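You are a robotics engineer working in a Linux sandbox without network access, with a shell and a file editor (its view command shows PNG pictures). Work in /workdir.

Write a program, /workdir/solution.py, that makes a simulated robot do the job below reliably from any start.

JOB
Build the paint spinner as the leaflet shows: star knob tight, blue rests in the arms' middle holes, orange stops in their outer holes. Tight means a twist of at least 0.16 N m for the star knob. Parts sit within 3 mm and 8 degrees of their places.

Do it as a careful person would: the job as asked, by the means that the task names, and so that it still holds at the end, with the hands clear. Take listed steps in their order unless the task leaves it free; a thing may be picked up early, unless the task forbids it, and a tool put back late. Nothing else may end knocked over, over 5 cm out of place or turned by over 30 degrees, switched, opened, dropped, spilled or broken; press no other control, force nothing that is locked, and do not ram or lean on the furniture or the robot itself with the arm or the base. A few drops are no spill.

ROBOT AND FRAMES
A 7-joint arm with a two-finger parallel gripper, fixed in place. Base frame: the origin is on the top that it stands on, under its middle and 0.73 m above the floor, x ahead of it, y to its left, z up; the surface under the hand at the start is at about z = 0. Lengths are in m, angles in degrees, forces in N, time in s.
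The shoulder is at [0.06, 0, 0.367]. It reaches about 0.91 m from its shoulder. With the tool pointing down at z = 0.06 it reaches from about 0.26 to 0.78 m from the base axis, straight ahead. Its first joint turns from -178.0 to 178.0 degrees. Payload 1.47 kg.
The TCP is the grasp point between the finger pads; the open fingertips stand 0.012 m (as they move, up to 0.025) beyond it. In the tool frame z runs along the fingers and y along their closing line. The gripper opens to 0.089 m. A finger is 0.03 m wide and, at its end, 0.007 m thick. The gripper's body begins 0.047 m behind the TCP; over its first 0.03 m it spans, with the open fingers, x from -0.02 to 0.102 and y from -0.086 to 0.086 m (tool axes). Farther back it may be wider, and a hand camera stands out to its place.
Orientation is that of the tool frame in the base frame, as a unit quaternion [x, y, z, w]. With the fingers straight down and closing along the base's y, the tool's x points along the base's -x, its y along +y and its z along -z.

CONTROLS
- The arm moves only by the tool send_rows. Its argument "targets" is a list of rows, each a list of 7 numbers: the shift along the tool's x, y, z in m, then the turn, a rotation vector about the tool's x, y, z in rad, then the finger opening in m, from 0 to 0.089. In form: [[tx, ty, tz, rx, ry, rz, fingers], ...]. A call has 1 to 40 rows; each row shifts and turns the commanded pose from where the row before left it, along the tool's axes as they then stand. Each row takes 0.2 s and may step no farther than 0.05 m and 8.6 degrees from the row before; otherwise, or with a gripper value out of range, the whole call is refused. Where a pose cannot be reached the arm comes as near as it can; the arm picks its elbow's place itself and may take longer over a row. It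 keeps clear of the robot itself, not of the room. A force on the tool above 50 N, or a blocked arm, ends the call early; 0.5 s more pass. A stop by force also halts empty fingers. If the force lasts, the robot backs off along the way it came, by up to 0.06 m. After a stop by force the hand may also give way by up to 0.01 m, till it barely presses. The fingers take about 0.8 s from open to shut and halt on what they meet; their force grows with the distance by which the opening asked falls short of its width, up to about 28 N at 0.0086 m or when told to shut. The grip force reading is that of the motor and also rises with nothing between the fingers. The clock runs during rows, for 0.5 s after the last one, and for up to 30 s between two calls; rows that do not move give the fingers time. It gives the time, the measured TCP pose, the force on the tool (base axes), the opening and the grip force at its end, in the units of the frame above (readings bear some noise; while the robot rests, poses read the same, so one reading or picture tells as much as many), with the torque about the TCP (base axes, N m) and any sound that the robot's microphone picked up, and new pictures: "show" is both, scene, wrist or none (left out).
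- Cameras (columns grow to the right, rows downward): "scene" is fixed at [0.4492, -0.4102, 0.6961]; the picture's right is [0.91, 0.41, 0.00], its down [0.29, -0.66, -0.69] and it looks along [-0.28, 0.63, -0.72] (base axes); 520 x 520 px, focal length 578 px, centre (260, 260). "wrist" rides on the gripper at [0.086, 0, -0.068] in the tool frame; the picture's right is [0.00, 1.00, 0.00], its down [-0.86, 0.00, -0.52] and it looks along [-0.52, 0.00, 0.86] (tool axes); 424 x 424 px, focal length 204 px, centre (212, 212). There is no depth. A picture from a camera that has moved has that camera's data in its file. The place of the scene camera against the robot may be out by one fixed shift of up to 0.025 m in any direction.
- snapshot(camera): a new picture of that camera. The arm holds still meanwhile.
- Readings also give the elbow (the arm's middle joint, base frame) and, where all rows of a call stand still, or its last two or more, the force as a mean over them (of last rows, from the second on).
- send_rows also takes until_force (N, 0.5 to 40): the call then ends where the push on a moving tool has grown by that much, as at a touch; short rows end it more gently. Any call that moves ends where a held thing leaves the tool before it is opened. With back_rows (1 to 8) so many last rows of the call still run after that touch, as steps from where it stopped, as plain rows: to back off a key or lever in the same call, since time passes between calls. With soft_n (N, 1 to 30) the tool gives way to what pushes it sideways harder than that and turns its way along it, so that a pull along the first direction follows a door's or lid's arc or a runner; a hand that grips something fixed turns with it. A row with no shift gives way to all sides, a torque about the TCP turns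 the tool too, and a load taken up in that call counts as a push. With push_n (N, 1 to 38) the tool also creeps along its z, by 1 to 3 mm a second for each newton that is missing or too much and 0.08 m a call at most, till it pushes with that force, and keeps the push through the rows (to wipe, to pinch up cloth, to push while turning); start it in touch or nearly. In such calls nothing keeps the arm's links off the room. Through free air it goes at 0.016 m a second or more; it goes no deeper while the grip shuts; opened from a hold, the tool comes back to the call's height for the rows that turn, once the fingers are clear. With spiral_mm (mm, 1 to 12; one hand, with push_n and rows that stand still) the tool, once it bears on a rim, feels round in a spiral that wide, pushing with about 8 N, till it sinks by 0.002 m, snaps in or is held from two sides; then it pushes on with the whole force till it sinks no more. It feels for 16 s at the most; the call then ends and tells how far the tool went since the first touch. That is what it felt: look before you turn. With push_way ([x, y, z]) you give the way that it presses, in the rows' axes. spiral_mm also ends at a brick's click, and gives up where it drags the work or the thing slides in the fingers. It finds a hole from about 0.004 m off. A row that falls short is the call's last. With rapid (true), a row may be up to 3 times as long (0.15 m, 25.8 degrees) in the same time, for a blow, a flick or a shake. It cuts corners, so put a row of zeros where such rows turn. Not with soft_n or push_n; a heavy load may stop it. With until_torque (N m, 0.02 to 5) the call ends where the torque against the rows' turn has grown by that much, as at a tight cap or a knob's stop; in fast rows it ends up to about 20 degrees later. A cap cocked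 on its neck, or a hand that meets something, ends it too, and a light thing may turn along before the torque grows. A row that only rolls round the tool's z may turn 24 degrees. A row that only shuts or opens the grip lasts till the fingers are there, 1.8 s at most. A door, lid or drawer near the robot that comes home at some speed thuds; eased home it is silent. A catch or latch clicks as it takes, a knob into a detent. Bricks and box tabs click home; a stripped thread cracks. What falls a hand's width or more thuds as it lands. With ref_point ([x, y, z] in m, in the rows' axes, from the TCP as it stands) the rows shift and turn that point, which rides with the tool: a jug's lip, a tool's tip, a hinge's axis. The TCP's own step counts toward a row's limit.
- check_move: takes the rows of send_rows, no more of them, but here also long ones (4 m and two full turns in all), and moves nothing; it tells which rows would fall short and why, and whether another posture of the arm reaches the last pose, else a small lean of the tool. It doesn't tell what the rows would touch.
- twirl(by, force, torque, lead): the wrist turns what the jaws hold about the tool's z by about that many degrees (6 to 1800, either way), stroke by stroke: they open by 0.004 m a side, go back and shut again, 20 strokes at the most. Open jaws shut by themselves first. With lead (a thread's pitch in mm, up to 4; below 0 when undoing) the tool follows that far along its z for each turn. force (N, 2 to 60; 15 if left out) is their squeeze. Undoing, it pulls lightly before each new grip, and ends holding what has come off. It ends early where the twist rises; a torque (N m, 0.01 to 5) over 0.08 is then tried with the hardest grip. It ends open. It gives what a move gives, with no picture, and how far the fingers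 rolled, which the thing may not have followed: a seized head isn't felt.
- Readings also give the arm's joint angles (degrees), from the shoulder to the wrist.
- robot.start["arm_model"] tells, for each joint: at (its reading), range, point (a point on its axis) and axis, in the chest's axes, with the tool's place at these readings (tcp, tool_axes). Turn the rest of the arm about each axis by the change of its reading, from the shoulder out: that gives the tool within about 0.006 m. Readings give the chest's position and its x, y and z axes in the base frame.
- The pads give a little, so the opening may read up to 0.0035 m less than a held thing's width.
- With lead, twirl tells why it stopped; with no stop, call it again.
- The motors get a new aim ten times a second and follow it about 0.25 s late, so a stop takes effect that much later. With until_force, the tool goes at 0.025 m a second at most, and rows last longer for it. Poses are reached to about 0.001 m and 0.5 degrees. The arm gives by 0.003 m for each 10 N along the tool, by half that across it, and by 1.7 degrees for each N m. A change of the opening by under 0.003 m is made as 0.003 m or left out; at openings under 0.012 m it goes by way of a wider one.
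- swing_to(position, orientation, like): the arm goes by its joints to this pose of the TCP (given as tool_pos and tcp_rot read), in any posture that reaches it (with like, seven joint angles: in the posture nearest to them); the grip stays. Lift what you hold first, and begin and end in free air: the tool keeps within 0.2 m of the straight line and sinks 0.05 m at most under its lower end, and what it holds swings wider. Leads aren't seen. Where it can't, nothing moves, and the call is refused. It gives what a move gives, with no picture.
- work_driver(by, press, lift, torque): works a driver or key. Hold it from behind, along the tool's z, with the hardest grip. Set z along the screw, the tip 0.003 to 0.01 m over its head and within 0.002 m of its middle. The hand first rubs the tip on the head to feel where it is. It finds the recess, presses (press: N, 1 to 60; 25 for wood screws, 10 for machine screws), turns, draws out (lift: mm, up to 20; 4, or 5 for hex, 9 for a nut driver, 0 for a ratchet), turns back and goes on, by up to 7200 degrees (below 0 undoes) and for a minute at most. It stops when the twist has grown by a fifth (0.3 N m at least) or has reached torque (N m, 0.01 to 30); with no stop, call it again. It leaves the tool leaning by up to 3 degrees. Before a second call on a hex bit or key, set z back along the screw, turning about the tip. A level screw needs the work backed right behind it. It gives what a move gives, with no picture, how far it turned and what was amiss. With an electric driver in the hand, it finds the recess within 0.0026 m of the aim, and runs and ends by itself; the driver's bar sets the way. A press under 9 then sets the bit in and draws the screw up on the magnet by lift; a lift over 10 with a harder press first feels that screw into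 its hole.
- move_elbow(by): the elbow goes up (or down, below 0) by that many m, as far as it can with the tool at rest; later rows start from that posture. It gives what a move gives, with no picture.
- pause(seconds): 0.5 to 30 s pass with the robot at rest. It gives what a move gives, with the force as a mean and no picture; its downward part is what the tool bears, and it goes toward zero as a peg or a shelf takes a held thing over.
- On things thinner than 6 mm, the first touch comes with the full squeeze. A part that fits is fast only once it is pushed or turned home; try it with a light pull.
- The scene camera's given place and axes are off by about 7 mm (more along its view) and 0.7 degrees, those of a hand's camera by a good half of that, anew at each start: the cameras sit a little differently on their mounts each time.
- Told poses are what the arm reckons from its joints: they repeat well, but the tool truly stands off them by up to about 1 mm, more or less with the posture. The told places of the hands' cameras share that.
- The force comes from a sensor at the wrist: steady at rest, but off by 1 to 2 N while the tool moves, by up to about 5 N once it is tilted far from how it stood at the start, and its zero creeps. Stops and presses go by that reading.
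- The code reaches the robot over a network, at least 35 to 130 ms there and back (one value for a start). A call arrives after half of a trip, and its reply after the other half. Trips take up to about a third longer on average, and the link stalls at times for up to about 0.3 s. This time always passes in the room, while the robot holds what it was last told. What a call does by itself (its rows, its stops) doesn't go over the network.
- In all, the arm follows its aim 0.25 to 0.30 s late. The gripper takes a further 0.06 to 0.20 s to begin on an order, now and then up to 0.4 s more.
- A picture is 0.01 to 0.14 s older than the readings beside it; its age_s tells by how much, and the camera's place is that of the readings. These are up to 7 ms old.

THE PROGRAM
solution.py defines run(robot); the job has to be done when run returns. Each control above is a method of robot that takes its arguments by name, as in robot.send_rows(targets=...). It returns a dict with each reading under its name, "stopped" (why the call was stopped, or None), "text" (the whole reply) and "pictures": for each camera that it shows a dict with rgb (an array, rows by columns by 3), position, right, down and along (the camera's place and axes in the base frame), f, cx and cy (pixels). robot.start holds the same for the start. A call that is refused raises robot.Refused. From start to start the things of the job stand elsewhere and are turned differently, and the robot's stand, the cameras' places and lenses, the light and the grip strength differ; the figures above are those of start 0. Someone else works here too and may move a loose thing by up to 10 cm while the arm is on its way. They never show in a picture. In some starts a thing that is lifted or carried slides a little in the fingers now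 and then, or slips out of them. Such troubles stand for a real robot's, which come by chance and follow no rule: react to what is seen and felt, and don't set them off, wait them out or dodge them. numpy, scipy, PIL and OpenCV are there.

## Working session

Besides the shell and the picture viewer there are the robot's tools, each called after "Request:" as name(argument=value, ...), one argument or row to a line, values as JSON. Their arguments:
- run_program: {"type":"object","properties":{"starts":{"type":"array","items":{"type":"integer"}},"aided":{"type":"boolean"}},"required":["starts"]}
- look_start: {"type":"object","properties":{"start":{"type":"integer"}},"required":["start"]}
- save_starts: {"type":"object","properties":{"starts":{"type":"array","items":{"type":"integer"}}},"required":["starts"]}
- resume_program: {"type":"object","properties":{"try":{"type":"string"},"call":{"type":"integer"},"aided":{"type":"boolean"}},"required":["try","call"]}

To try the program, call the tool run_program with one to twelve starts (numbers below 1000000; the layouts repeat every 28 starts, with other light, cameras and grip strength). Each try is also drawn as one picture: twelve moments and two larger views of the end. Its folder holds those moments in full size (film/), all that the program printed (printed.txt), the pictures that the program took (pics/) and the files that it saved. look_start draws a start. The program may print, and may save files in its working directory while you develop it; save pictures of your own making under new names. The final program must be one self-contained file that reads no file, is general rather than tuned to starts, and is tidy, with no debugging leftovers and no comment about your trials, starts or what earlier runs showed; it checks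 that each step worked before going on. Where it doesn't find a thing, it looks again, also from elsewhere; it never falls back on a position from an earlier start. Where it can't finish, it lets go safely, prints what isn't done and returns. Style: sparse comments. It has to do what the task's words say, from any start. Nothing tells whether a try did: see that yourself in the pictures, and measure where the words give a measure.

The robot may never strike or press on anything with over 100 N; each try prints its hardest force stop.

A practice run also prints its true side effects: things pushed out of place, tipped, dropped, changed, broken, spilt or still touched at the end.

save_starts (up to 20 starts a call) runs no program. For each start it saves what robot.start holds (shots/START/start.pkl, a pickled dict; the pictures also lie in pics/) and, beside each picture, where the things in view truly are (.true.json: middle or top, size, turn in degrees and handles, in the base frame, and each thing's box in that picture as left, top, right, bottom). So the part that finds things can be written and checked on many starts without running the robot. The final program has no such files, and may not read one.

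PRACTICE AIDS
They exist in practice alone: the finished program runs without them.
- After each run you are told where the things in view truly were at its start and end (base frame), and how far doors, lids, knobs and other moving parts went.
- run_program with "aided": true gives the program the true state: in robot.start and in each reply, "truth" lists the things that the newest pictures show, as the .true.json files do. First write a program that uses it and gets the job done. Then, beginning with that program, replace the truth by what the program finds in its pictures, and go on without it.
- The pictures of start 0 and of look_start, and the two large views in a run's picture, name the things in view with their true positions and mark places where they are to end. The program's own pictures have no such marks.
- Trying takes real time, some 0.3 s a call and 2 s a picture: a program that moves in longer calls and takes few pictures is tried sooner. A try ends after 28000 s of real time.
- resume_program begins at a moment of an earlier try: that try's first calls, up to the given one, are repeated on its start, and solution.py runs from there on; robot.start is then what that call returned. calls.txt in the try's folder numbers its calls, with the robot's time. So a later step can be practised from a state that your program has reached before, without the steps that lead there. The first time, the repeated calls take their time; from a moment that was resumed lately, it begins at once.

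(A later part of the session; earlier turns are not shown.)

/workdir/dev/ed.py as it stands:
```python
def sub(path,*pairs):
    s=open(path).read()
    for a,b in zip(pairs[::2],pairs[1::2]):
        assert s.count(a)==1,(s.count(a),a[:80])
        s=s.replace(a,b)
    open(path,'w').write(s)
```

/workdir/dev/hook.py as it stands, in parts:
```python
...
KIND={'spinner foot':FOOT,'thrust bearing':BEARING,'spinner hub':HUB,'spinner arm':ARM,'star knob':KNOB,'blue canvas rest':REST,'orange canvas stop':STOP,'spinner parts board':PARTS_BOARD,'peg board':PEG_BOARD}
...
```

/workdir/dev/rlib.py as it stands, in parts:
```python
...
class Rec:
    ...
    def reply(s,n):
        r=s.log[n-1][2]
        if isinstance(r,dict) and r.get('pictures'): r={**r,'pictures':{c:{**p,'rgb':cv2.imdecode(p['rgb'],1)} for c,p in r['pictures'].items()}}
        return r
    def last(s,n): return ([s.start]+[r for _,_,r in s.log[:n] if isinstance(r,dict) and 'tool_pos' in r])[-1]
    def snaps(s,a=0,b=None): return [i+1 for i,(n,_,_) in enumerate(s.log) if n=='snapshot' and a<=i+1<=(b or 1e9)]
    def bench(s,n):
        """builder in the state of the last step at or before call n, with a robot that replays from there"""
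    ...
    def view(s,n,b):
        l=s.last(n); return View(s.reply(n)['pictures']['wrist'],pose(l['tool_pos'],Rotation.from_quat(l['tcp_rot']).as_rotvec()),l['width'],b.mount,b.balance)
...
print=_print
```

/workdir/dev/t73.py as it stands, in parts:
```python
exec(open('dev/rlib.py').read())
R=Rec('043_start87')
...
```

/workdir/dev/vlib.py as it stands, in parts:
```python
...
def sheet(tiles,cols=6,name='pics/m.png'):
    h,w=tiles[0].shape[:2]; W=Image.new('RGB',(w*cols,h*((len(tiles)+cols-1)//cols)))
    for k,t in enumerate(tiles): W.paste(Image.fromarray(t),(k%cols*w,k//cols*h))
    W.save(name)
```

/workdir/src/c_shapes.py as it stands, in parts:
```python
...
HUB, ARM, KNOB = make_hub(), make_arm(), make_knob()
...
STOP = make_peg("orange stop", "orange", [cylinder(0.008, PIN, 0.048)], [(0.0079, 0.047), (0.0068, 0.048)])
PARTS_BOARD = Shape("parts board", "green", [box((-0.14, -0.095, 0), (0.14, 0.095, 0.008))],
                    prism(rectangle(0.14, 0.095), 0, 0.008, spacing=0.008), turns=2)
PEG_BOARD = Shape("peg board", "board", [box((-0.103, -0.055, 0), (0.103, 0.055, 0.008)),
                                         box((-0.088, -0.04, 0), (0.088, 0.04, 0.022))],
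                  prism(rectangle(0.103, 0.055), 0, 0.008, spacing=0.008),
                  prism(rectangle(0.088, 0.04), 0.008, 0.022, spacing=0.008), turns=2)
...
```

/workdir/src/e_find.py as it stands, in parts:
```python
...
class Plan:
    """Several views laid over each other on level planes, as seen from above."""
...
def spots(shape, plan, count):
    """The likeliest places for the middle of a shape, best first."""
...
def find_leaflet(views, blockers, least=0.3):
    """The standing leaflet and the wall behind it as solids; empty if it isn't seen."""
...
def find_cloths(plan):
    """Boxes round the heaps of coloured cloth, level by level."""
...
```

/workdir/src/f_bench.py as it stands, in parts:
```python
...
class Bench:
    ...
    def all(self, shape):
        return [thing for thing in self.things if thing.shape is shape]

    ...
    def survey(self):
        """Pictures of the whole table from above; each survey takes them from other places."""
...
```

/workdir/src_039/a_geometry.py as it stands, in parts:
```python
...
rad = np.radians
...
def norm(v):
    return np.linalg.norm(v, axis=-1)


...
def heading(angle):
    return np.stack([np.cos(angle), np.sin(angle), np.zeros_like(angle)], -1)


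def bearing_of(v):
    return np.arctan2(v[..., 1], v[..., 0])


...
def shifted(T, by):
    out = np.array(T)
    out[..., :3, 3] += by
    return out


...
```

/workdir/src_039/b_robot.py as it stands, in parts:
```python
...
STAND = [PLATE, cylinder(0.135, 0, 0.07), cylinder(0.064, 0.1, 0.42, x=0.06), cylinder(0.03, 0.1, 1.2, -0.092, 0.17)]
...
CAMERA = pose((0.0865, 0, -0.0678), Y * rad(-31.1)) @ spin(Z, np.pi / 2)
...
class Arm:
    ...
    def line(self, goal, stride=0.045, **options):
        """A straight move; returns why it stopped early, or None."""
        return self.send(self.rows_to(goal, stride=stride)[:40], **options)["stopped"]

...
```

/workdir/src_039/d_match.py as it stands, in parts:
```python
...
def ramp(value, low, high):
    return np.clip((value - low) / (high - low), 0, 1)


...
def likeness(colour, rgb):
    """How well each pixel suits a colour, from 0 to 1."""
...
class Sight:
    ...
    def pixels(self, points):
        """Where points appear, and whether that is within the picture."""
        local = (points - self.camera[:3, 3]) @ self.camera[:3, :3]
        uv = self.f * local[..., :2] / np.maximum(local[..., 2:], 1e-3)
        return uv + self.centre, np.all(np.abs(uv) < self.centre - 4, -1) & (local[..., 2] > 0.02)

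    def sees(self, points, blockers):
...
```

```bash
cd /workdir && cat src/e_find.py
```

```text
# ---------------------------------------------------------------- finding things

CELL = 0.0025


class Plan:
    """Several views laid over each other on level planes, as seen from above."""

    def __init__(self, views, blockers, low=(-0.4, -0.9), high=(0.95, 0.9)):
        self.views, self.low = views, np.array(low)
        self.size = tuple(np.int32((np.array(high) - low) / CELL))
        self.weights, self.likes = [], {}
        for view in views:
            side, eye = len(view.fine), view.camera[:3, 3]
            uv = np.mgrid[1.5:side:4, 1.5:side:4].T
            rays = np.dstack([(uv - view.centre) / view.f, np.ones(uv.shape[:2])]) @ view.camera[:3, :3].T
            depth = (eye[2] - 0.015) / np.maximum(-rays[..., 2], 1e-3)
            seen = view.sees(eye + rays * depth[..., None], blockers) & (unit(rays)[..., 2] < -0.5)
            weight = cv2.erode(np.float32(seen / depth * unit(rays)[..., 2] ** 2), np.ones((3, 3)))
            self.weights.append(cv2.resize(weight, (side, side)))

    def spread(self, view, image, z):
        to_camera = inverse(view.camera)[:3] @ [[CELL, 0, self.low[0]], [0, CELL, self.low[1]], [0, 0, z], [0, 0, 1]]
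        lens = np.array([[view.f, 0, view.centre[0]], [0, view.f, view.centre[1]], [0, 0, 1]])
        return cv2.warpPerspective(image, lens @ to_camera, self.size, flags=cv2.INTER_LINEAR | cv2.WARP_INVERSE_MAP)

    def mean(self, layers, z):
        """The weighted mean of one flattened layer per view, zero where nothing is seen, and where that is."""
        weights = [self.spread(view, weight, z) for view, weight in zip(self.views, self.weights)]
        total = sum(weights) + 0.2
        return sum(weight * layer for weight, layer in zip(weights, layers)) / total, 1 - 0.2 / total

    def colour(self, colour, z):
        if colour not in self.likes:
            self.likes[colour] = [np.float32(likeness(colour, view.fine)) for view in self.views]
        return self.mean([self.spread(view, like, z) for view, like in zip(self.views, self.likes[colour])], z)

    def edges(self, z):
        return self.mean([edge_directions(self.spread(view, view.fine, z)) for view in self.views], z)[0]

    def place(self, row, column, z):
        return np.array([self.low[0] + column * CELL, self.low[1] + row * CELL, z])


def edge_directions(rgb):
    """Edges as complex numbers of up to unit size, turned by twice their normal's angle."""
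    across, down, third = cv2.Sobel(rgb, -1, 1, 0), cv2.Sobel(rgb, -1, 0, 1), np.full(3, 1 / 3, np.float32)
    field = (across ** 2 - down ** 2) @ third + 2j * ((across * down) @ third)
    return field / (np.abs(field) + (0.5 * (rgb @ third + 40)) ** 2)


def grid_round(radius):
    span = np.arange(-int(radius / CELL) - 1, int(radius / CELL) + 2) * CELL
    return span + 1j * span[:, None]


def filtered(image, kernel):
    kernel = np.float32(kernel / np.abs(kernel).sum())
    return cv2.filter2D(np.float32(image), -1, kernel, borderType=cv2.BORDER_CONSTANT)


def share(colour_map, patch):
    like, seen = colour_map
    return filtered(like, patch) / (filtered(seen, patch) + 0.05)


def edge_share(edges, outline):
    """How well edge directions agree with an outline that is given in the same way."""
    return sum(filtered(part(edges), part(outline)) * np.abs(part(outline)).sum()
               for part in (np.real, np.imag)) / np.abs(outline).sum()


def bar_responses(shape, plan):
    length, width = shape.points[:, :2].max(0)
    woods = {z: plan.colour("wood", z) for z in ((0.02, 0.05, 0.075) if shape is ARM else (0.02,))}
    green = plan.colour("green", 0.008)
    for (z, wood), yaw in itertools.product(woods.items(), rad(np.arange(0, 180, 4 if shape is ARM else 6))):
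        at = grid_round(shape.radius + 0.02) * np.exp(-1j * yaw)
        beyond = np.maximum(np.abs(at.real) - length, np.abs(at.imag) - width)
        inside, round_it = beyond < 0, np.abs(beyond - 0.011) < 0.007
        if shape is ARM:
            yield filtered(wood[0], inside) - 1.5 * share(wood, round_it), z - 0.005, yaw
            continue
        if shape is PEG_BOARD:
            response = np.minimum(share(wood, beyond < -0.015), 1.5 * share(green, inside & (beyond > -0.013)))
        else:
            response = np.minimum(share(wood, inside) + filtered(green[0], inside), 3 * filtered(green[0], inside))
        yield response - share(green, round_it), shape.height / 2, yaw


def disc_responses(shape, plan):
    radius = 0.0165 if shape is KNOB else shape.radius
    at = grid_round(radius + 0.016)
    heights = {FOOT: (0.01,), HUB: (0.02, 0.03), BEARING: (0.009, 0.017), KNOB: (0.015, 0.028)}
    for z in heights.get(shape, (0.01, 0.024, 0.038)):
        like, round_it = plan.colour(shape.colour, z), np.abs(np.abs(at) - radius - 0.01) < 0.004
        response = share(like, np.abs(at) < 0.9 * radius)
        if shape is KNOB:
            sides = [share(like, round_it & ((at * 1j ** k).real > 0.7 * np.abs(at))) for k in range(4)]
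            response = 5 * (response - (np.max(sides, 0) + np.median(sides, 0)) / 2)
        else:
            response -= share(like, round_it)
        if shape in heights:
            ring = np.exp(-((np.abs(at) - radius) / 0.002) ** 2 + 2j * np.angle(at))
            response = 0.4 * response + edge_share(plan.edges(z), ring)
        yield response, {FOOT: 0.043, HUB: z - 0.006, BEARING: z - 0.004, KNOB: z - 0.005}.get(shape, z), 0.0
    if shape in (HUB, BEARING):  # rolled onto its rim
        edges, half = plan.edges(1.8 * radius), min(shape.height / 2, 0.012)
        for yaw in rad(np.arange(7.5, 180, 15)):
            along, across = np.abs([(at / np.exp(1j * yaw)).real, (at / np.exp(1j * yaw)).imag])
            ends = np.exp(-((along - radius) / 0.002) ** 2) * (across < half)
            faces = np.exp(-((across - half) / 0.002) ** 2) * (along < 0.8 * radius)
            yield edge_share(edges, (ends - faces) * np.exp(2j * yaw)), radius, 0.0


def spots(shape, plan, count):
    """The likeliest places for the middle of a shape, best first."""
    best, where = -1, 0
    for response, z, yaw in (bar_responses if shape.turns == 2 else disc_responses)(shape, plan):
        best, where = np.maximum(best, response), np.where(response > best, z + 1j * yaw, where)
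    found = []
    while len(found) < count and best.max() > 0.15:
        row, column = np.unravel_index(best.argmax(), best.shape)
        found.append((pose(plan.place(row, column, where[row, column].real), Z * where[row, column].imag), best.max()))
        apart = np.maximum(shape.points[:, :2].max(0), 0.02) / CELL
        cv2.ellipse(best, ((float(column), float(row)), 2 * apart, np.degrees(where[row, column].imag)), -1, -1)
    return found


def attitudes(shape, height):
    """The ways a shape may lie, about its middle at that height."""
    if shape is ARM:
        level = [pose(X * x, X * rad(roll))
                 for roll in (0, 30, 90, 150, 180, 210, 270, 330) for x in (-0.012, 0, 0.012)]
        propped = [pose(Z * (0.009 + 0.12 * pitch - height)) @ spin(Y, way * pitch) @ spin(X, rad(roll))
                   for pitch in (0.1, 0.22, 0.36, 0.52) for way in (1, -1) for roll in (0, 90, 180, 270)]
        return np.array(level + propped)
    if shape in GROUNDED:
        return np.array([pose(way / 150, Z * yaw) for way in (0 * X, X, -X, Y, -Y) for yaw in (0, 0.05, -0.05)])
    tilts = {0: 1, 22: 5, 60: 9, 90: 12, 125: 9, 180: 1}
    spins = np.arange(3) * 2 * np.pi / 3 / shape.turns if shape.turns else [0]
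    tipped = [spin(heading(2 * np.pi * k / count), rad(tilt)) for tilt, count in tilts.items() for k in range(count)]
    return np.array([T @ spin(Z, angle) for T in tipped for angle in spins] + [shifted(spin(Z, angle), Z * rise)
                    for rise in (-0.008, 0, 0.008) for angle in np.r_[spins, spins + np.mean(spins) / 2]])


def levelled(shape, T):
    """The pose turned about the shape's middle till its axis is plumb."""
    up = T[:3, 2] * np.sign(T[2, 2])
    return nudged(shape, T, np.r_[0, 0, 0, unit(np.cross(up, Z)) * np.arccos(min(up[2], 1))])


def identify(shape, spot, views, blockers):
    """The pose that the views bear out best, with the shape's middle near a spot, and its agreement."""
    starts = spot @ attitudes(shape, spot[2, 3]) @ pose(-shape.middle)
    distance = min(norm(view.camera[:3, 3] - spot[:3, 3]) for view in views)
    wide = np.clip(1.7 / distance, 4.5, 10)
    belief = stiffness(0.012, 0.01 if shape in GROUNDED else 0.25)
    belief[5, 5] = 0.25 ** -2
    poses = refine(shape, starts, views, blockers, belief, (wide, 0.7 * wide, 4, 3))
    if shape is ARM:  # its long sides and some of its holes also match farther along, and on its other face
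        slid = poses[judge(shape, poses, views, blockers)[1].argmax()] @ pose(np.outer(np.arange(-10, 11) * 0.006, X))
        poses = np.r_[poses, refine(shape, np.r_[slid, slid @ ARM_OVER], views, blockers, belief, (4, 3, 3))]
    poses = poses[np.argsort(-judge(shape, poses, views, blockers)[1])[:6]]
    shakes = np.r_[np.zeros((1, 6)), np.eye(6)[:3] * 0.003, np.eye(6)[:3] * -0.003]
    if shape not in GROUNDED:
        shakes = np.r_[shakes, [np.r_[poses[0, :3, 2] * rise, poses[0, :3, 0] * np.pi] for rise in (-0.003, 0, 0.003)]]
    poses = np.concatenate([poses[1:], nudged(shape, poses[0], shakes)])
    poses = refine(shape, poses, views, blockers, belief, (4, 3, 3, 2, 2))
    scores, merits = judge(shape, poses, views, blockers)
    best, score = poses[merits.argmax()], scores[merits.argmax()]
    if shape is BEARING and best[2, 2] < 0:
        best = nudged(shape, best, np.r_[0, 0, 0, best[:3, 0] * np.pi])
    if abs(best[2, 2]) > np.cos(rad(12)):
        level = fit(shape, levelled(shape, best), views, blockers, stiffness(0.005, (1e-3, 1e-3, 0.2)))
        level_score = agreement(shape, level, views, blockers)
        if level_score > score - 0.04:
            best, score = level, level_score
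    witnesses = sum(ramp(view.sees(carry(best, shape.points), blockers).mean(), 0.15, 0.4) for view in views)
    return best, score * min(1, witnesses / 2)  # slivers and single views prove little


def raised_features(views):
    """Points above the table, triangulated from the features that the views share."""
    sift, features, points = cv2.SIFT_create(contrastThreshold=0.02), [], []
    for view in views:
        grey = np.uint8(np.minimum(view.fine.mean(-1), 255))
        keys, marks = sift.detectAndCompute(cv2.resize(grey, None, fx=2, fy=2), None)
        if len(keys) > 10:
            uv = (np.array([key.pt for key in keys]) - 0.5) / 2
            rays = unit(np.c_[(uv - view.centre) / view.f, np.ones(len(uv))]) @ view.camera[:3, :3].T
            features.append((view.camera[:3, 3], rays, unit(np.sqrt(marks))))
    for (eye, rays, marks), (other_eye, other_rays, other_marks) in itertools.combinations(features, 2):
        base = other_eye - eye
        fits = np.abs(unit(np.cross(base, rays)) @ other_rays.T) < 0.02
        kinship = np.where(fits, marks @ other_marks.T, 0)
        i = np.flatnonzero((kinship.argmax(0)[kinship.argmax(1)] == np.arange(len(rays))) & (kinship.max(1) > 0.88))
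        a, b = rays[i], other_rays[kinship.argmax(1)[i]]
        cos = (a * b).sum(1)
        along = (a @ base - cos * (b @ base)) / (1 - cos ** 2 + 1e-9)
        at = eye + a * along[:, None]
        points.append(at[(cos < 0.98) & (along > 0.1) & (along < 0.9) & (at[:, 2] > 0.045) & (at[:, 2] < LEAFLET_TOP)])
    return np.concatenate(points + [np.zeros((0, 3))])


def leaning_planes(points):
    """The frames of the planes that lean like the leaflet and hold most points at most heights, with those points."""
    backs = heading(rad(np.arange(360)))
    for _ in range(4):
        depths = backs @ points.T - points[:, 2] / np.tan(LEAFLET_SLOPE)
        steps, counts = np.int32(250 * depths + 250).clip(0, 499), np.zeros((360, 500, 12), np.float32)
        np.add.at(counts, (np.arange(360)[:, None], steps, np.int32(40 * points[:, 2])), 1)
        votes = np.sqrt(cv2.filter2D(counts, -1, np.float32([[1, 2, 2, 2, 1]]))).sum(-1)
        way, step = np.unravel_index(votes.argmax(), votes.shape)
        on_it = np.abs(depths[way] - (step + 0.5) / 250 + 1) < 0.008
        if on_it.sum() >= 12 and np.ptp(points[on_it, 2]) > 0.07:
            yield spin(Z, rad(way)) @ pose(X * np.median(depths[way, on_it])), points[on_it]
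        points = points[~on_it]


def fit_leaflet(frame, points, views, blockers):
    """How well the views bear out the leaflet's outline on a plane, its frame, and where its two ends may be."""
    side = np.sort(carry(inverse(frame), points)[:, 1])
    side = side[np.abs(side - side[len(side) // 2]) < LEAFLET_WIDTH]
    first, last = np.quantile(side, (2 / len(points), 1 - 2 / len(points)))
    low, high = min(first - 0.02, last - LEAFLET_WIDTH + 0.005), max(last + 0.02, first + LEAFLET_WIDTH - 0.005)
    starts = frame @ pose(np.outer(np.arange(low - 0.004, high - LEAFLET_WIDTH + 0.005, 0.004) + LEAFLET_WIDTH / 2, Y))
    belief = stiffness((0.003, 0.002, 0.001), (0.003, 0.003, 0.02))
    poses = refine(LEAFLET, starts, views, blockers, belief, (5, 4, 3, 2))
    scores = judge(LEAFLET, poses, views, blockers)[0]
    if scores.max() > 0.5:
        return scores.max(), poses[scores.argmax()], np.array([-1, 1]) * (LEAFLET_WIDTH / 2 + 0.004)
    return scores.max(), frame, (low, high)


def find_leaflet(views, blockers, least=0.3):
    """The standing leaflet and the wall behind it as solids; empty if it isn't seen."""
    for frame, points in leaning_planes(raised_features(views)):
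        score, frame, (low, high) = fit_leaflet(frame, points, views, blockers)
        if score >= least:
            solids = [box((-0.01, low, -0.05), (0.31, high, 0.003)).moved(LEANING),
                      box((0.08, low, 0), (0.2, high, 0.13)), box((0.15, low, 0), (0.2, high, LEAFLET_TOP))]
            solids += [box((0, -1, 0), (1, 1, 1)).moved(pose((0.2, end, 0), Z * rad(skew)))
                       for end, skew in ((low, -10), (high, 10))]
            return [solid.moved(frame) for solid in solids]
    return []


def find_cloths(plan):
    """Boxes round the heaps of coloured cloth, level by level."""
    solids = []
    for z in (0.02, 0.05, 0.08):
        cloth = cv2.blur(plan.colour("red", z)[0] + plan.colour("yellow", z)[0], (5, 5))
        heap = cv2.morphologyEx(np.uint8(cloth > 0.6), cv2.MORPH_OPEN, np.ones((9, 9)))
        for contour in cv2.findContours(heap, cv2.RETR_EXTERNAL, cv2.CHAIN_APPROX_SIMPLE)[0]:
            (column, row), size, angle = cv2.minAreaRect(contour)
            if z == 0.02 or any(solid.distance(plan.place(row, column, z - 0.03)) < 0 for solid in solids):
                half = np.r_[np.array(size) * CELL * 0.43, 0.02]
                solids.append(Solid(pose(plan.place(row, column, z), Z * rad(angle)), half))
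    return solids


class Thing:
    """A thing on the table; once it is mounted, `base` is the thing that it rides on."""

    def __init__(self, shape, T, sure=True):
        self.shape, self.T, self.sure = shape, T, sure
        self.home, self.base, self.tries, self.cornered = T, None, 0, 0

    @property
    def middle(self):
        return carry(self.T, self.shape.middle[None])[0]

    @property
    def solids(self):
        return [solid.moved(self.T) for solid in self.shape.solids]


def solids_of(things, *but):
    return [solid for thing in things if thing not in but for solid in thing.solids]


def calibrate(mount, things, views, blockers, reaches):
    """Adjusts the camera's mount and the things' poses together till all views agree."""
    for reach in reaches:
        A, b = np.zeros((6 * len(things) + 6,) * 2), np.zeros(6 * len(things) + 6)
        A[:6, :6] = stiffness((0.002, 0.002, 0.005), 0.006)
        error = inverse(CAMERA) @ mount
        b[:6] = -A[:6, :6] @ np.r_[error[:3, 3], turn_of(error)]
        for k, thing in enumerate(things, 1):
            own, others = np.r_[6 * k:6 * k + 6], blockers + solids_of(things, thing)
            A[np.ix_(own, own)] += stiffness(0.004, 0.03)
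            if thing.shape in GROUNDED:
                ground = np.array([0, 0, 0.0005 ** -2, 0.002 ** -2, 0.002 ** -2, 0])
                A[own, own] += ground
                b[own] += ground * np.r_[-thing.T[:3, 3], np.cross(thing.T[:3, 2], Z)]
            for view in views:
                match, camera = Match(thing.shape, thing.T[None], view, others, reach), view.camera
                borne, due = match.weight @ match.support, match.weight.sum()
                if borne > 0.35 * due:
                    J = np.c_[-match.slope @ camera[:3, :3],
                              np.cross(match.slope, match.points - camera[:3, 3]) @ camera[:3, :3],
                              match.slope, np.cross(match.points - thing.middle, match.slope)]
                    weighted, both = J.T * match.trust(0.6 * reach) / reach ** 2, np.r_[:6, own]
                    A[np.ix_(both, both)] += weighted @ J
                    b[both] += weighted @ match.offset
        steps = 1.2 * np.linalg.solve(A, b).reshape(-1, 6)
        mount[:] = mount @ pose(steps[0, :3], steps[0, 3:])
        for thing, step in zip(things, steps[1:]):
            thing.T = nudged(thing.shape, thing.T, step)


def clearest(views, point, blockers):
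    probes = point + np.r_[np.eye(3), -np.eye(3)] * 0.012
    return sorted(views, key=lambda view: -view.sees(probes, blockers).mean() / norm(view.camera[:3, 3] - point))[:4]


def discover(shape, plan, known, blockers, count, refuted=()):
    """Up to so many new things of a shape in the plan's views, best first; refuted ones count against their places."""
    found, best = [], 0
    likely = count + sum(thing.shape is shape for thing in [*known, *refuted]) + 3
    for rank, (T, response) in enumerate(spots(shape, plan, likely + 7)):
        if rank >= likely and sum(score > 0.45 for _, score, _ in found) >= count:
            break
        doubt = 0.6 ** sum(thing.shape is shape and norm(thing.middle - T[:3, 3]) < 0.025 for thing in refuted)
        taken = crowded(Thing(shape, shifted(T, Z * 0.004) @ pose(-shape.middle)), known)
        in_reach = norm(T[:3, 3] - SHOULDER) < 0.87 and STAND[1].distance(T[:3, 3]) > 0.01
        if in_reach and not taken and (len(found) < count or response > 0.5 * best):
            T, score = identify(shape, T, clearest(plan.views, T[:3, 3], blockers), blockers + solids_of(known))
            if score > 0.22 and -0.01 < Thing(shape, T).middle[2] < 0.13:
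                found.append((doubt * (response + score), doubt * score, Thing(shape, T, score > 0.35)))
                best = max(best, doubt * response)
    new = []
    for _, _, thing in sorted(found, key=lambda entry: -entry[0]):
        if len(new) < count and not crowded(thing, known + new):
            new.append(thing)
    return new


def crowded(thing, things):
    """Whether another thing takes up the room that this one would need."""
    boards = (PARTS_BOARD, PEG_BOARD)
    if thing.shape in boards:
        return any(solid.distance(thing.middle) < 0.04 for solid in solids_of(t for t in things if t.shape in boards))
    core = carry(thing.T, thing.shape.middle + np.outer((0, 0.08, -0.08) if thing.shape is ARM else (0,), X))
    gaps = [solid.distance(core) + (0.003 if other.shape in boards else -0.003)
            for other in things for solid in other.solids]
    return np.median(np.min(gaps, 0, initial=1)) < 0
```

```bash
cd /workdir && export OMP_NUM_THREADS=1 OPENBLAS_NUM_THREADS=1 && cat > dev/t75.py <<'E'
exec(open('dev/rlib.py').read())
R=Rec('048_start110'); b=R.bench(0)
views=b.survey()
print(b.balance, R.snaps(0,20))
leaf=find_leaflet(views,STAND)
plan=Plan(views,STAND+leaf)
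for T,r in spots(ARM,plan,8): print(T[:3,3]*1000,np.degrees(bearing_of(T[:3,0])),round(r,2))
tiles=[np.uint8(np.clip(v.fine,0,255)) for v in views[:3]]
for v in views[:3]: tiles.append(np.uint8(np.repeat(np.float32(likeness('wood',v.fine))[...,None],3,2)*255))
sheet(tiles,3)
E
python3 dev/t75.py; sed -n 1,75p src/d_match.py
```

```text
diverged 1 swing_to
# ---------------------------------------------------------------- matching shapes to pictures

def ramp(value, low, high):
    return np.clip((value - low) / (high - low), 0, 1)


# hue from and to, saturation at which a colour begins and is full, brightness under which it fades
HUES = {"orange": (10, 21, 0.36, 0.56, 12), "wood": (24, 42, 0.13, 0.24, 45), "green": (95, 175, 0.08, 0.18, 8),
        "blue": (200, 226, 0.36, 0.68, 3), "red": (-12, 5, 0.3, 0.45, 15), "yellow": (42, 58, 0.42, 0.55, 15),
        "bluish": (195, 240, 0.1, 0.38, 5)}


def likeness(colour, rgb):
    """How well each pixel suits a colour, from 0 to 1."""
    if colour == "board":
        return np.maximum(likeness("green", rgb), likeness("wood", rgb))
    hsv = cv2.cvtColor(rgb.reshape(1, -1, 3), cv2.COLOR_RGB2HSV).reshape(rgb.shape) if rgb.size else rgb
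    hue, chroma, value = hsv[..., 0], hsv[..., 1] * hsv[..., 2], hsv[..., 2]
    if colour in HUES:
        low, high, pale, full, dim = HUES[colour]
        beyond = np.abs(wrap(hue - (low + high) / 2, 360)) - (high - low) / 2
        like = ramp(beyond, 2 + (high - low) / 5, 0) * ramp(chroma / (value + dim), pale, full)
        return like * (1 - likeness("yellow", rgb)) if colour == "wood" else like
    if colour == "dark":
        return ramp(np.log(value + chroma + 5), np.log(250), np.log(15))
    return ramp(chroma / (value + 40), 0.27, 0.12) * (1 - likeness("green", rgb))


def grey_balance(pictures):
    """Channel gains that make the pictures' light, pale areas grey."""
    rgb = np.concatenate([picture["rgb"][::4, ::4].reshape(-1, 3) for picture in pictures]).astype(float)
    rgb, gains = rgb[(rgb.mean(1) > 95) & (rgb.max(1) < 245)], np.ones(3)
    for share in (0.6, 0.7, 0.8, 0.87):
        pale = rgb[(rgb * gains).min(1) > share * (rgb * gains).max(1)]
        if len(pale) > 100:
            gains = np.median(pale.mean(1, keepdims=True) / pale, 0)
    return gains


class Sight:
    """What the wrist camera can see from a tool pose. `mount` is its pose on the tool, shared by all sights."""

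    def __init__(self, picture, tool, opening, mount):
        self.tool, self.mount = tool, mount
        self.hand = [solid.moved(tool) for solid in hand_solids(opening)]
        self.f, self.centre = picture["f"], np.array([picture["cx"], picture["cy"]]) - 0.5

    @property
    def camera(self):
        return self.tool @ self.mount

    def pixels(self, points):
        """Where points appear, and whether that is within the picture."""
        local = (points - self.camera[:3, 3]) @ self.camera[:3, :3]
        uv = self.f * local[..., :2] / np.maximum(local[..., 2:], 1e-3)
        return uv + self.centre, np.all(np.abs(uv) < self.centre - 4, -1) & (local[..., 2] > 0.02)

    def sees(self, points, blockers):
        free, eye = self.pixels(points)[1], self.camera[:3, 3]
        if free.any():
            flat = points[free]
            middle = flat.mean(0)
            sight, spread = np.linspace(eye, middle, 30), norm(flat - middle).max() + 0.015
            for solid in self.hand + blockers:
                if solid.distance(sight).min() < spread:
                    free[free] = ~solid.hides(points[free], eye, 0.0003 if solid in self.hand else -0.0012)
        return free


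class View(Sight):
    def __init__(self, picture, tool, opening, mount, balance):
        super().__init__(picture, tool, opening, mount)
        rgb = np.float32(picture["rgb"] * balance)
        self.fine, self.coarse = cv2.GaussianBlur(rgb, (0, 0), 0.6), cv2.GaussianBlur(rgb, (0, 0), 1.2)
Traceback (most recent call last):
  File "/workdir/dev/t75.py", line 3, in <module>
    views=b.survey()
  File "src/f_bench.py", line 97, in survey
    if reached[0] and self.arm.gaps(q)[0] > 0.03 and self.arm.travel(q[0]):
                                                     ~~~~~~~~~~~~~~~^^^^^^
  File "src/b_robot.py", line 228, in travel
    barred = next((q for q in route if not self.swing(q)), None)
  File "src/b_robot.py", line 228, in <genexpr>
    barred = next((q for q in route if not self.swing(q)), None)
                                           ~~~~~~~~~~^^^
  File "src/b_robot.py", line 206, in swing
    self.note(self.robot.swing_to(position=T[:3, 3].tolist(), like=np.degrees(q).tolist(),
              ~~~~~~~~~~~~~~~~~~~^^^^^^^^^^^^^^^^^^^^^^^^^^^^^^^^^^^^^^^^^^^^^^^^^^^^^^^^^
  File "dev/hook.py", line 22, in call
    try: r=f(**k)
           ~^^^^^
  File "<string>", line 22, in call
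KeyboardInterrupt
```

View /workdir/pics/m.png

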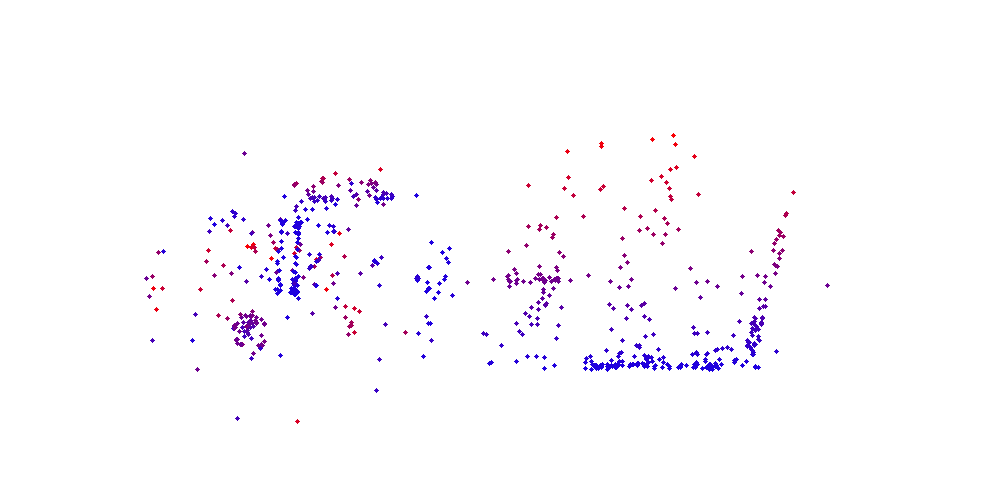

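```bash
cd /workdir && export OMP_NUM_THREADS=1 OPENBLAS_NUM_THREADS=1 && cat > dev/t75.py <<'E'
exec(open('dev/rlib.py').read())
R=Rec('048_start110'); b=R.bench(0)
b.arm.line(shifted(b.arm.T, Z * max(0, 0.37 - b.arm.T[2, 3])))
views=b.survey()
print(b.balance, R.snaps(0,20))
leaf=find_leaflet(views,STAND)
plan=Plan(views,STAND+leaf)
for T,r in spots(ARM,plan,8): print(T[:3,3]*1000,np.degrees(bearing_of(T[:3,0])),round(r,2))
tiles=[np.uint8(np.clip(v.fine,0,255)) for v in views[:3]]
for v in views[:3]: tiles.append(np.uint8(np.repeat(np.float32(likeness('wood',v.fine))[...,None],3,2)*255))
sheet(tiles,3)
E
python3 dev/t75.py
```

```text
[0.9 1.  1.1] [3, 5, 7, 9, 11, 13, 15, 17, 19]
[ 585.  -292.5   70. ] 43.99999999999999 0.26
[ 595.  -312.5   15. ] 43.99999999999999 0.25
[ 507.5 -382.5   45. ] 43.99999999999999 0.22
[ 677.5 -222.5   15. ] 48.00000000000001 0.2
```

View /workdir/pics/m.png

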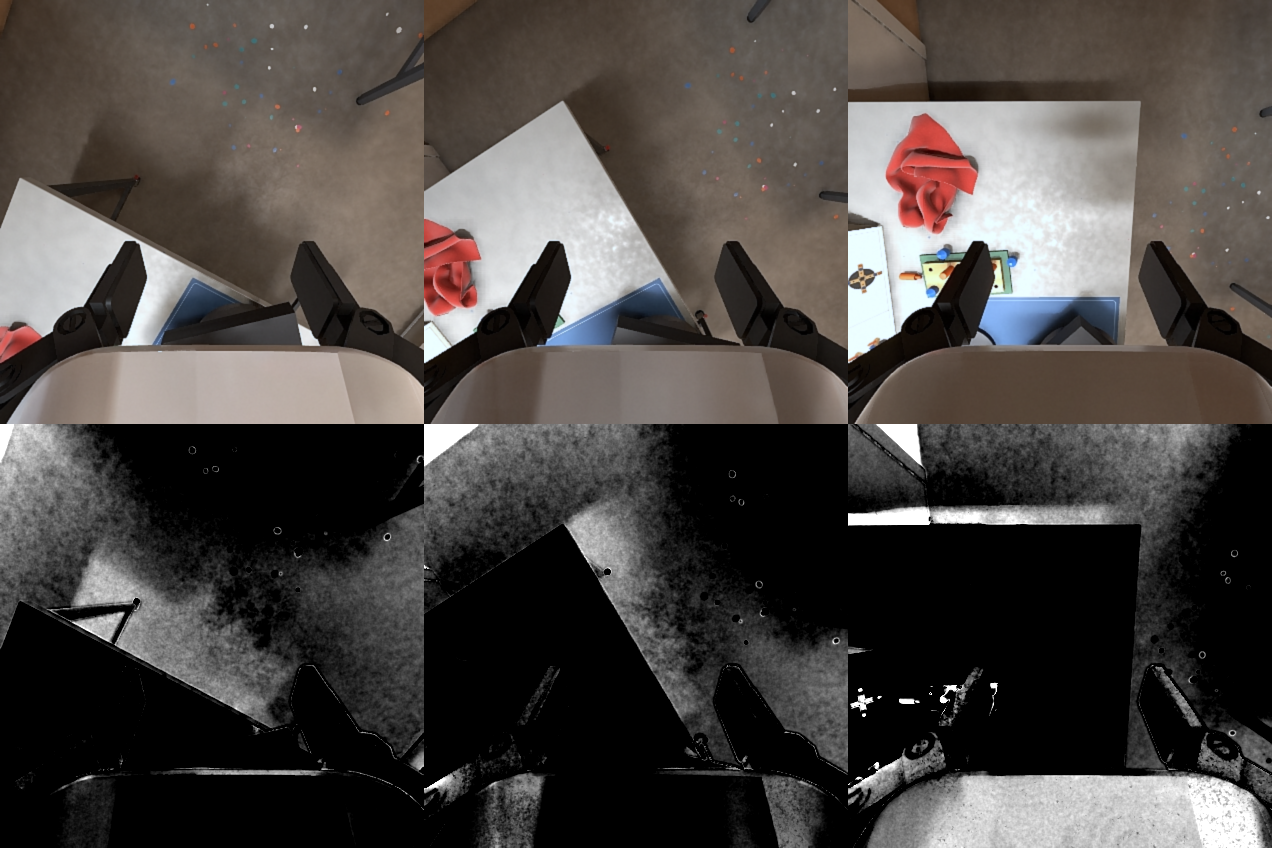

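```bash
cd /workdir && export OMP_NUM_THREADS=1 OPENBLAS_NUM_THREADS=1 && cat > dev/t75.py <<'E'
exec(open('dev/rlib.py').read())
R=Rec('048_start110'); b=R.bench(0)
b.arm.line(shifted(b.arm.T, Z * max(0, 0.37 - b.arm.T[2, 3])))
views=b.survey()
print(b.balance)
tiles=[np.uint8(np.clip(v.fine,0,255)) for v in views[-3:]]
for v in views[-3:]: tiles.append(np.uint8(np.repeat(np.float32(likeness('wood',v.fine))[...,None],3,2)*255))
sheet(tiles,3)
for n,v in zip(R.snaps(0,17),views):
    raw=R.reply(n)['pictures']['wrist']['rgb']
    for p in ([0.021,0.413,0.022],[0.057,0.371,0.022]):
        pts=np.array(p)+np.outer([-0.095,-0.065,0.035,0.065,0.095],heading(rad(40)))
        uv,ok=v.pixels(pts); ok=v.sees(pts,STAND)
        if ok.any(): print(n,[tuple(int(c) for c in raw[int(y+.5),int(x+.5)]) for x,y in uv[ok]])
E
python3 dev/t75.py
```

```text
[0.9 1.  1.1]
11 [(254, 242, 223), (244, 230, 212), (251, 244, 220)]
11 [(131, 152, 110), (122, 153, 119), (109, 130, 90)]
13 [(255, 255, 190), (255, 255, 190), (255, 250, 179), (255, 251, 182)]
13 [(255, 242, 169), (253, 236, 164), (252, 235, 160)]
15 [(255, 234, 175), (255, 255, 195), (253, 235, 171), (255, 242, 182), (254, 240, 181)]
15 [(180, 161, 124), (255, 254, 195), (255, 223, 164), (255, 227, 174), (255, 224, 169)]
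```

View /workdir/pics/m.png

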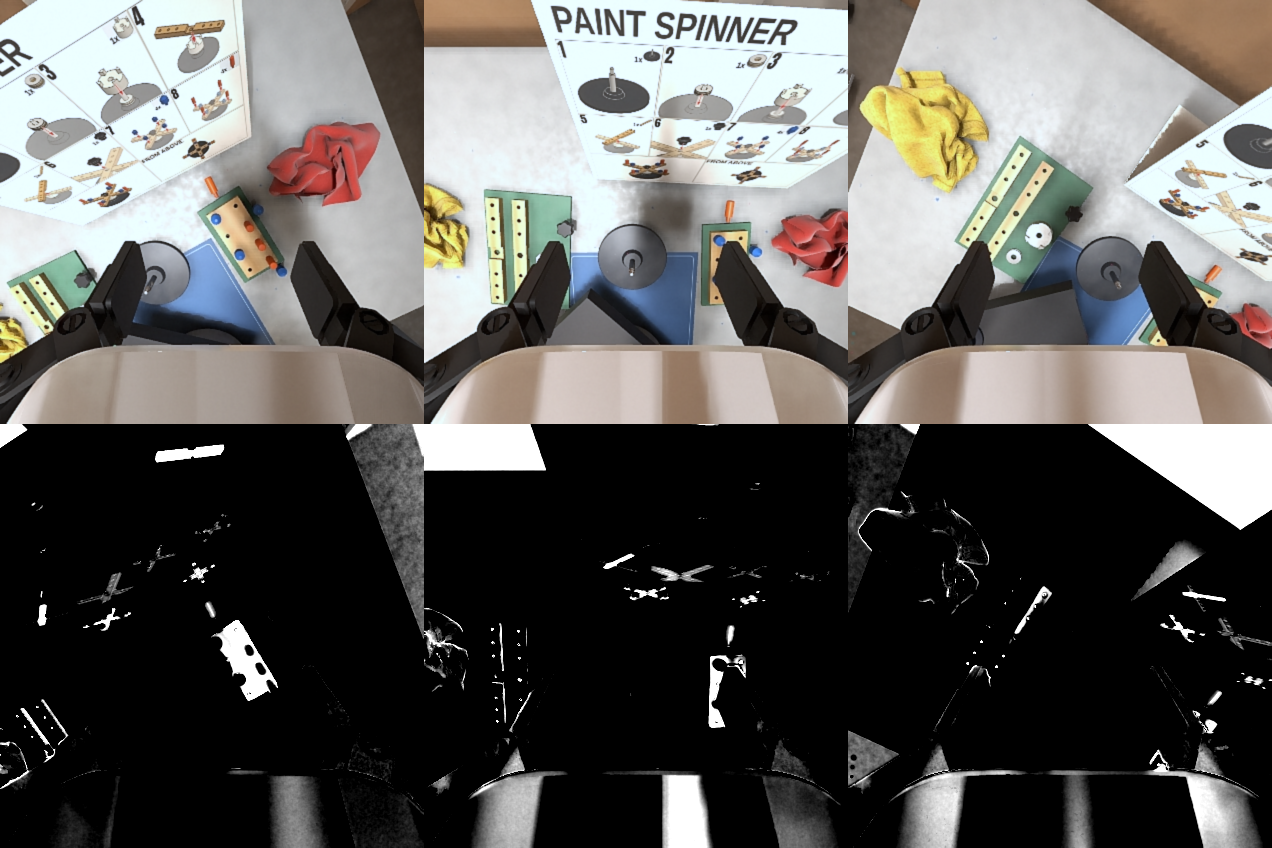

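```bash
cd /workdir && export OMP_NUM_THREADS=1 OPENBLAS_NUM_THREADS=1 && cp -r src src_048 && python3 - <<'E'
exec(open('dev/ed.py').read())
sub('src/d_match.py','''class Sight:
''','''def balanced(raw, gains):
    """A picture in true colours; where a pale, warm area is burnt out, its red is made up from its green and blue."""
    rgb = np.float32(raw * gains)
    red, green, blue = rgb.transpose(2, 0, 1)
    warmth = np.clip(green - blue, 0, np.maximum(raw[..., 1] * 1.0 - raw[..., 2], 0)) * ramp(blue / (green + 1), 0.55, 0.68)
    red += ramp(raw[..., 0], 244.0, 252) * np.maximum(green + 0.8 * warmth - red, 0)
    return rgb


class Sight:
''','''        rgb = np.float32(picture["rgb"] * balance)
''','''        rgb = balanced(picture["rgb"], balance)
''')
E
cat > dev/t76.py <<'E'
exec(open('dev/rlib.py').read())
import multiprocessing as mp
new=balanced
def one(name):
    global balanced
    R=Rec(name); out=[]
    tr={}
    snaps=[]
    for n in R.snaps(0,40):
        if R.last(n)['tool_pos'][2]<0.34 or len(snaps)==8: break
        snaps.append(n)
    for n in snaps:
        for t in R.log[n-1][2].get('truth') or []: tr[t['name'],tuple(np.round(t['centre'],2))]=t
    b=R.bench(30 if False else sorted(R.states)[1]); b.mount=CAMERA.copy()
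    for f in (lambda raw,g:np.float32(raw*g),new):
        balanced=f; views=[R.view(n,b) for n in snaps]; plan=Plan(views,STAND+b.leaflet); row=[]
        for shape,cnt in((ARM,2),(PEG_BOARD,1),(PARTS_BOARD,1),(STOP,4)):
            true=[np.array(t['centre']) for t in tr.values() if KIND.get(t['name']) is shape]
            sp=spots(shape,plan,cnt+5)
            hit=[max([r for T,r in sp if norm((T[:3,3]-c)[:2])<0.03]+[0]) for c in true]
            false=max([r for T,r in sp if all(norm((T[:3,3]-c)[:2])>=0.03 for c in true)]+[0])
            row+=[min(hit+[9]),false]
        row.append(len(find_cloths(plan)))
        out.append(row)
    return name,np.array(out,float)
names=sorted(f.split('/')[1] for f in glob.glob('runs/04[1238]_start*/rec.pkl'))
with mp.Pool(2) as p:
    for name,o in p.imap(one,names):
        if np.abs(o[0]-o[1]).max()>0.06 or o[1,0]<0.4: print(name,o[0],'->',o[1],flush=True)
print(len(names))
E
time python3 dev/t76.py
```

```text
041_start70 [0.6 0.2 0.6 0.3 0.6 0.3 0.7 0.2 6. ] -> [0.8 0.4 0.7 0.3 0.7 0.4 0.7 0.2 6. ]
041_start78 [0.6 0.4 0.8 0.3 0.7 0.3 0.8 0.4 6. ] -> [0.8 0.4 0.8 0.3 0.7 0.4 0.8 0.4 6. ]
042_start80 [0.3 0.2 0.6 0.2 0.6 0.3 0.5 0.3 6. ] -> [0.6 0.3 0.6 0.3 0.7 0.3 0.5 0.3 6. ]
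042_start83 [0.6 0.4 0.7 0.3 0.7 0.4 0.8 0.4 6. ] -> [0.8 0.4 0.7 0.3 0.7 0.4 0.8 0.4 6. ]
042_start85 [0.7 0.3 0.7 0.3 0.7 0.3 0.7 0.2 6. ] -> [0.8 0.4 0.7 0.3 0.7 0.3 0.7 0.2 6. ]
042_start86 [0.6 0.3 0.4 0.2 0.7 0.3 0.3 0.3 6. ] -> [0.8 0.4 0.6 0.3 0.7 0.4 0.3 0.3 6. ]
042_start87 [0.  0.3 0.  0.4 0.  0.4 0.  0.  3. ] -> [0.  0.3 0.  0.4 0.  0.4 0.  0.  3. ]
043_start92 [0.6 0.4 0.7 0.3 0.7 0.4 0.7 0.3 6. ] -> [0.7 0.4 0.7 0.3 0.7 0.4 0.7 0.3 6. ]
043_start96 [0.7 0.3 0.6 0.3 0.7 0.3 0.8 0.4 6. ] -> [0.8 0.4 0.8 0.3 0.7 0.4 0.8 0.4 6. ]
043_start98 [0.7 0.3 0.7 0.3 0.7 0.3 0.8 0.2 6. ] -> [0.7 0.3 0.8 0.3 0.7 0.4 0.8 0.2 6. ]
048_start103 [0.7 0.4 0.7 0.3 0.7 0.4 0.7 0.2 6. ] -> [0.8 0.4 0.7 0.3 0.7 0.4 0.7 0.2 6. ]
048_start110 [ 0.   0.3  0.3  0.   0.5  0.3  0.2  0.4 10. ] -> [ 0.5  0.3  0.5  0.3  0.6  0.3  0.2  0.4 11. ]
45
real	7m26.758s
user	14m27.084s
sys	0m2.301s
```

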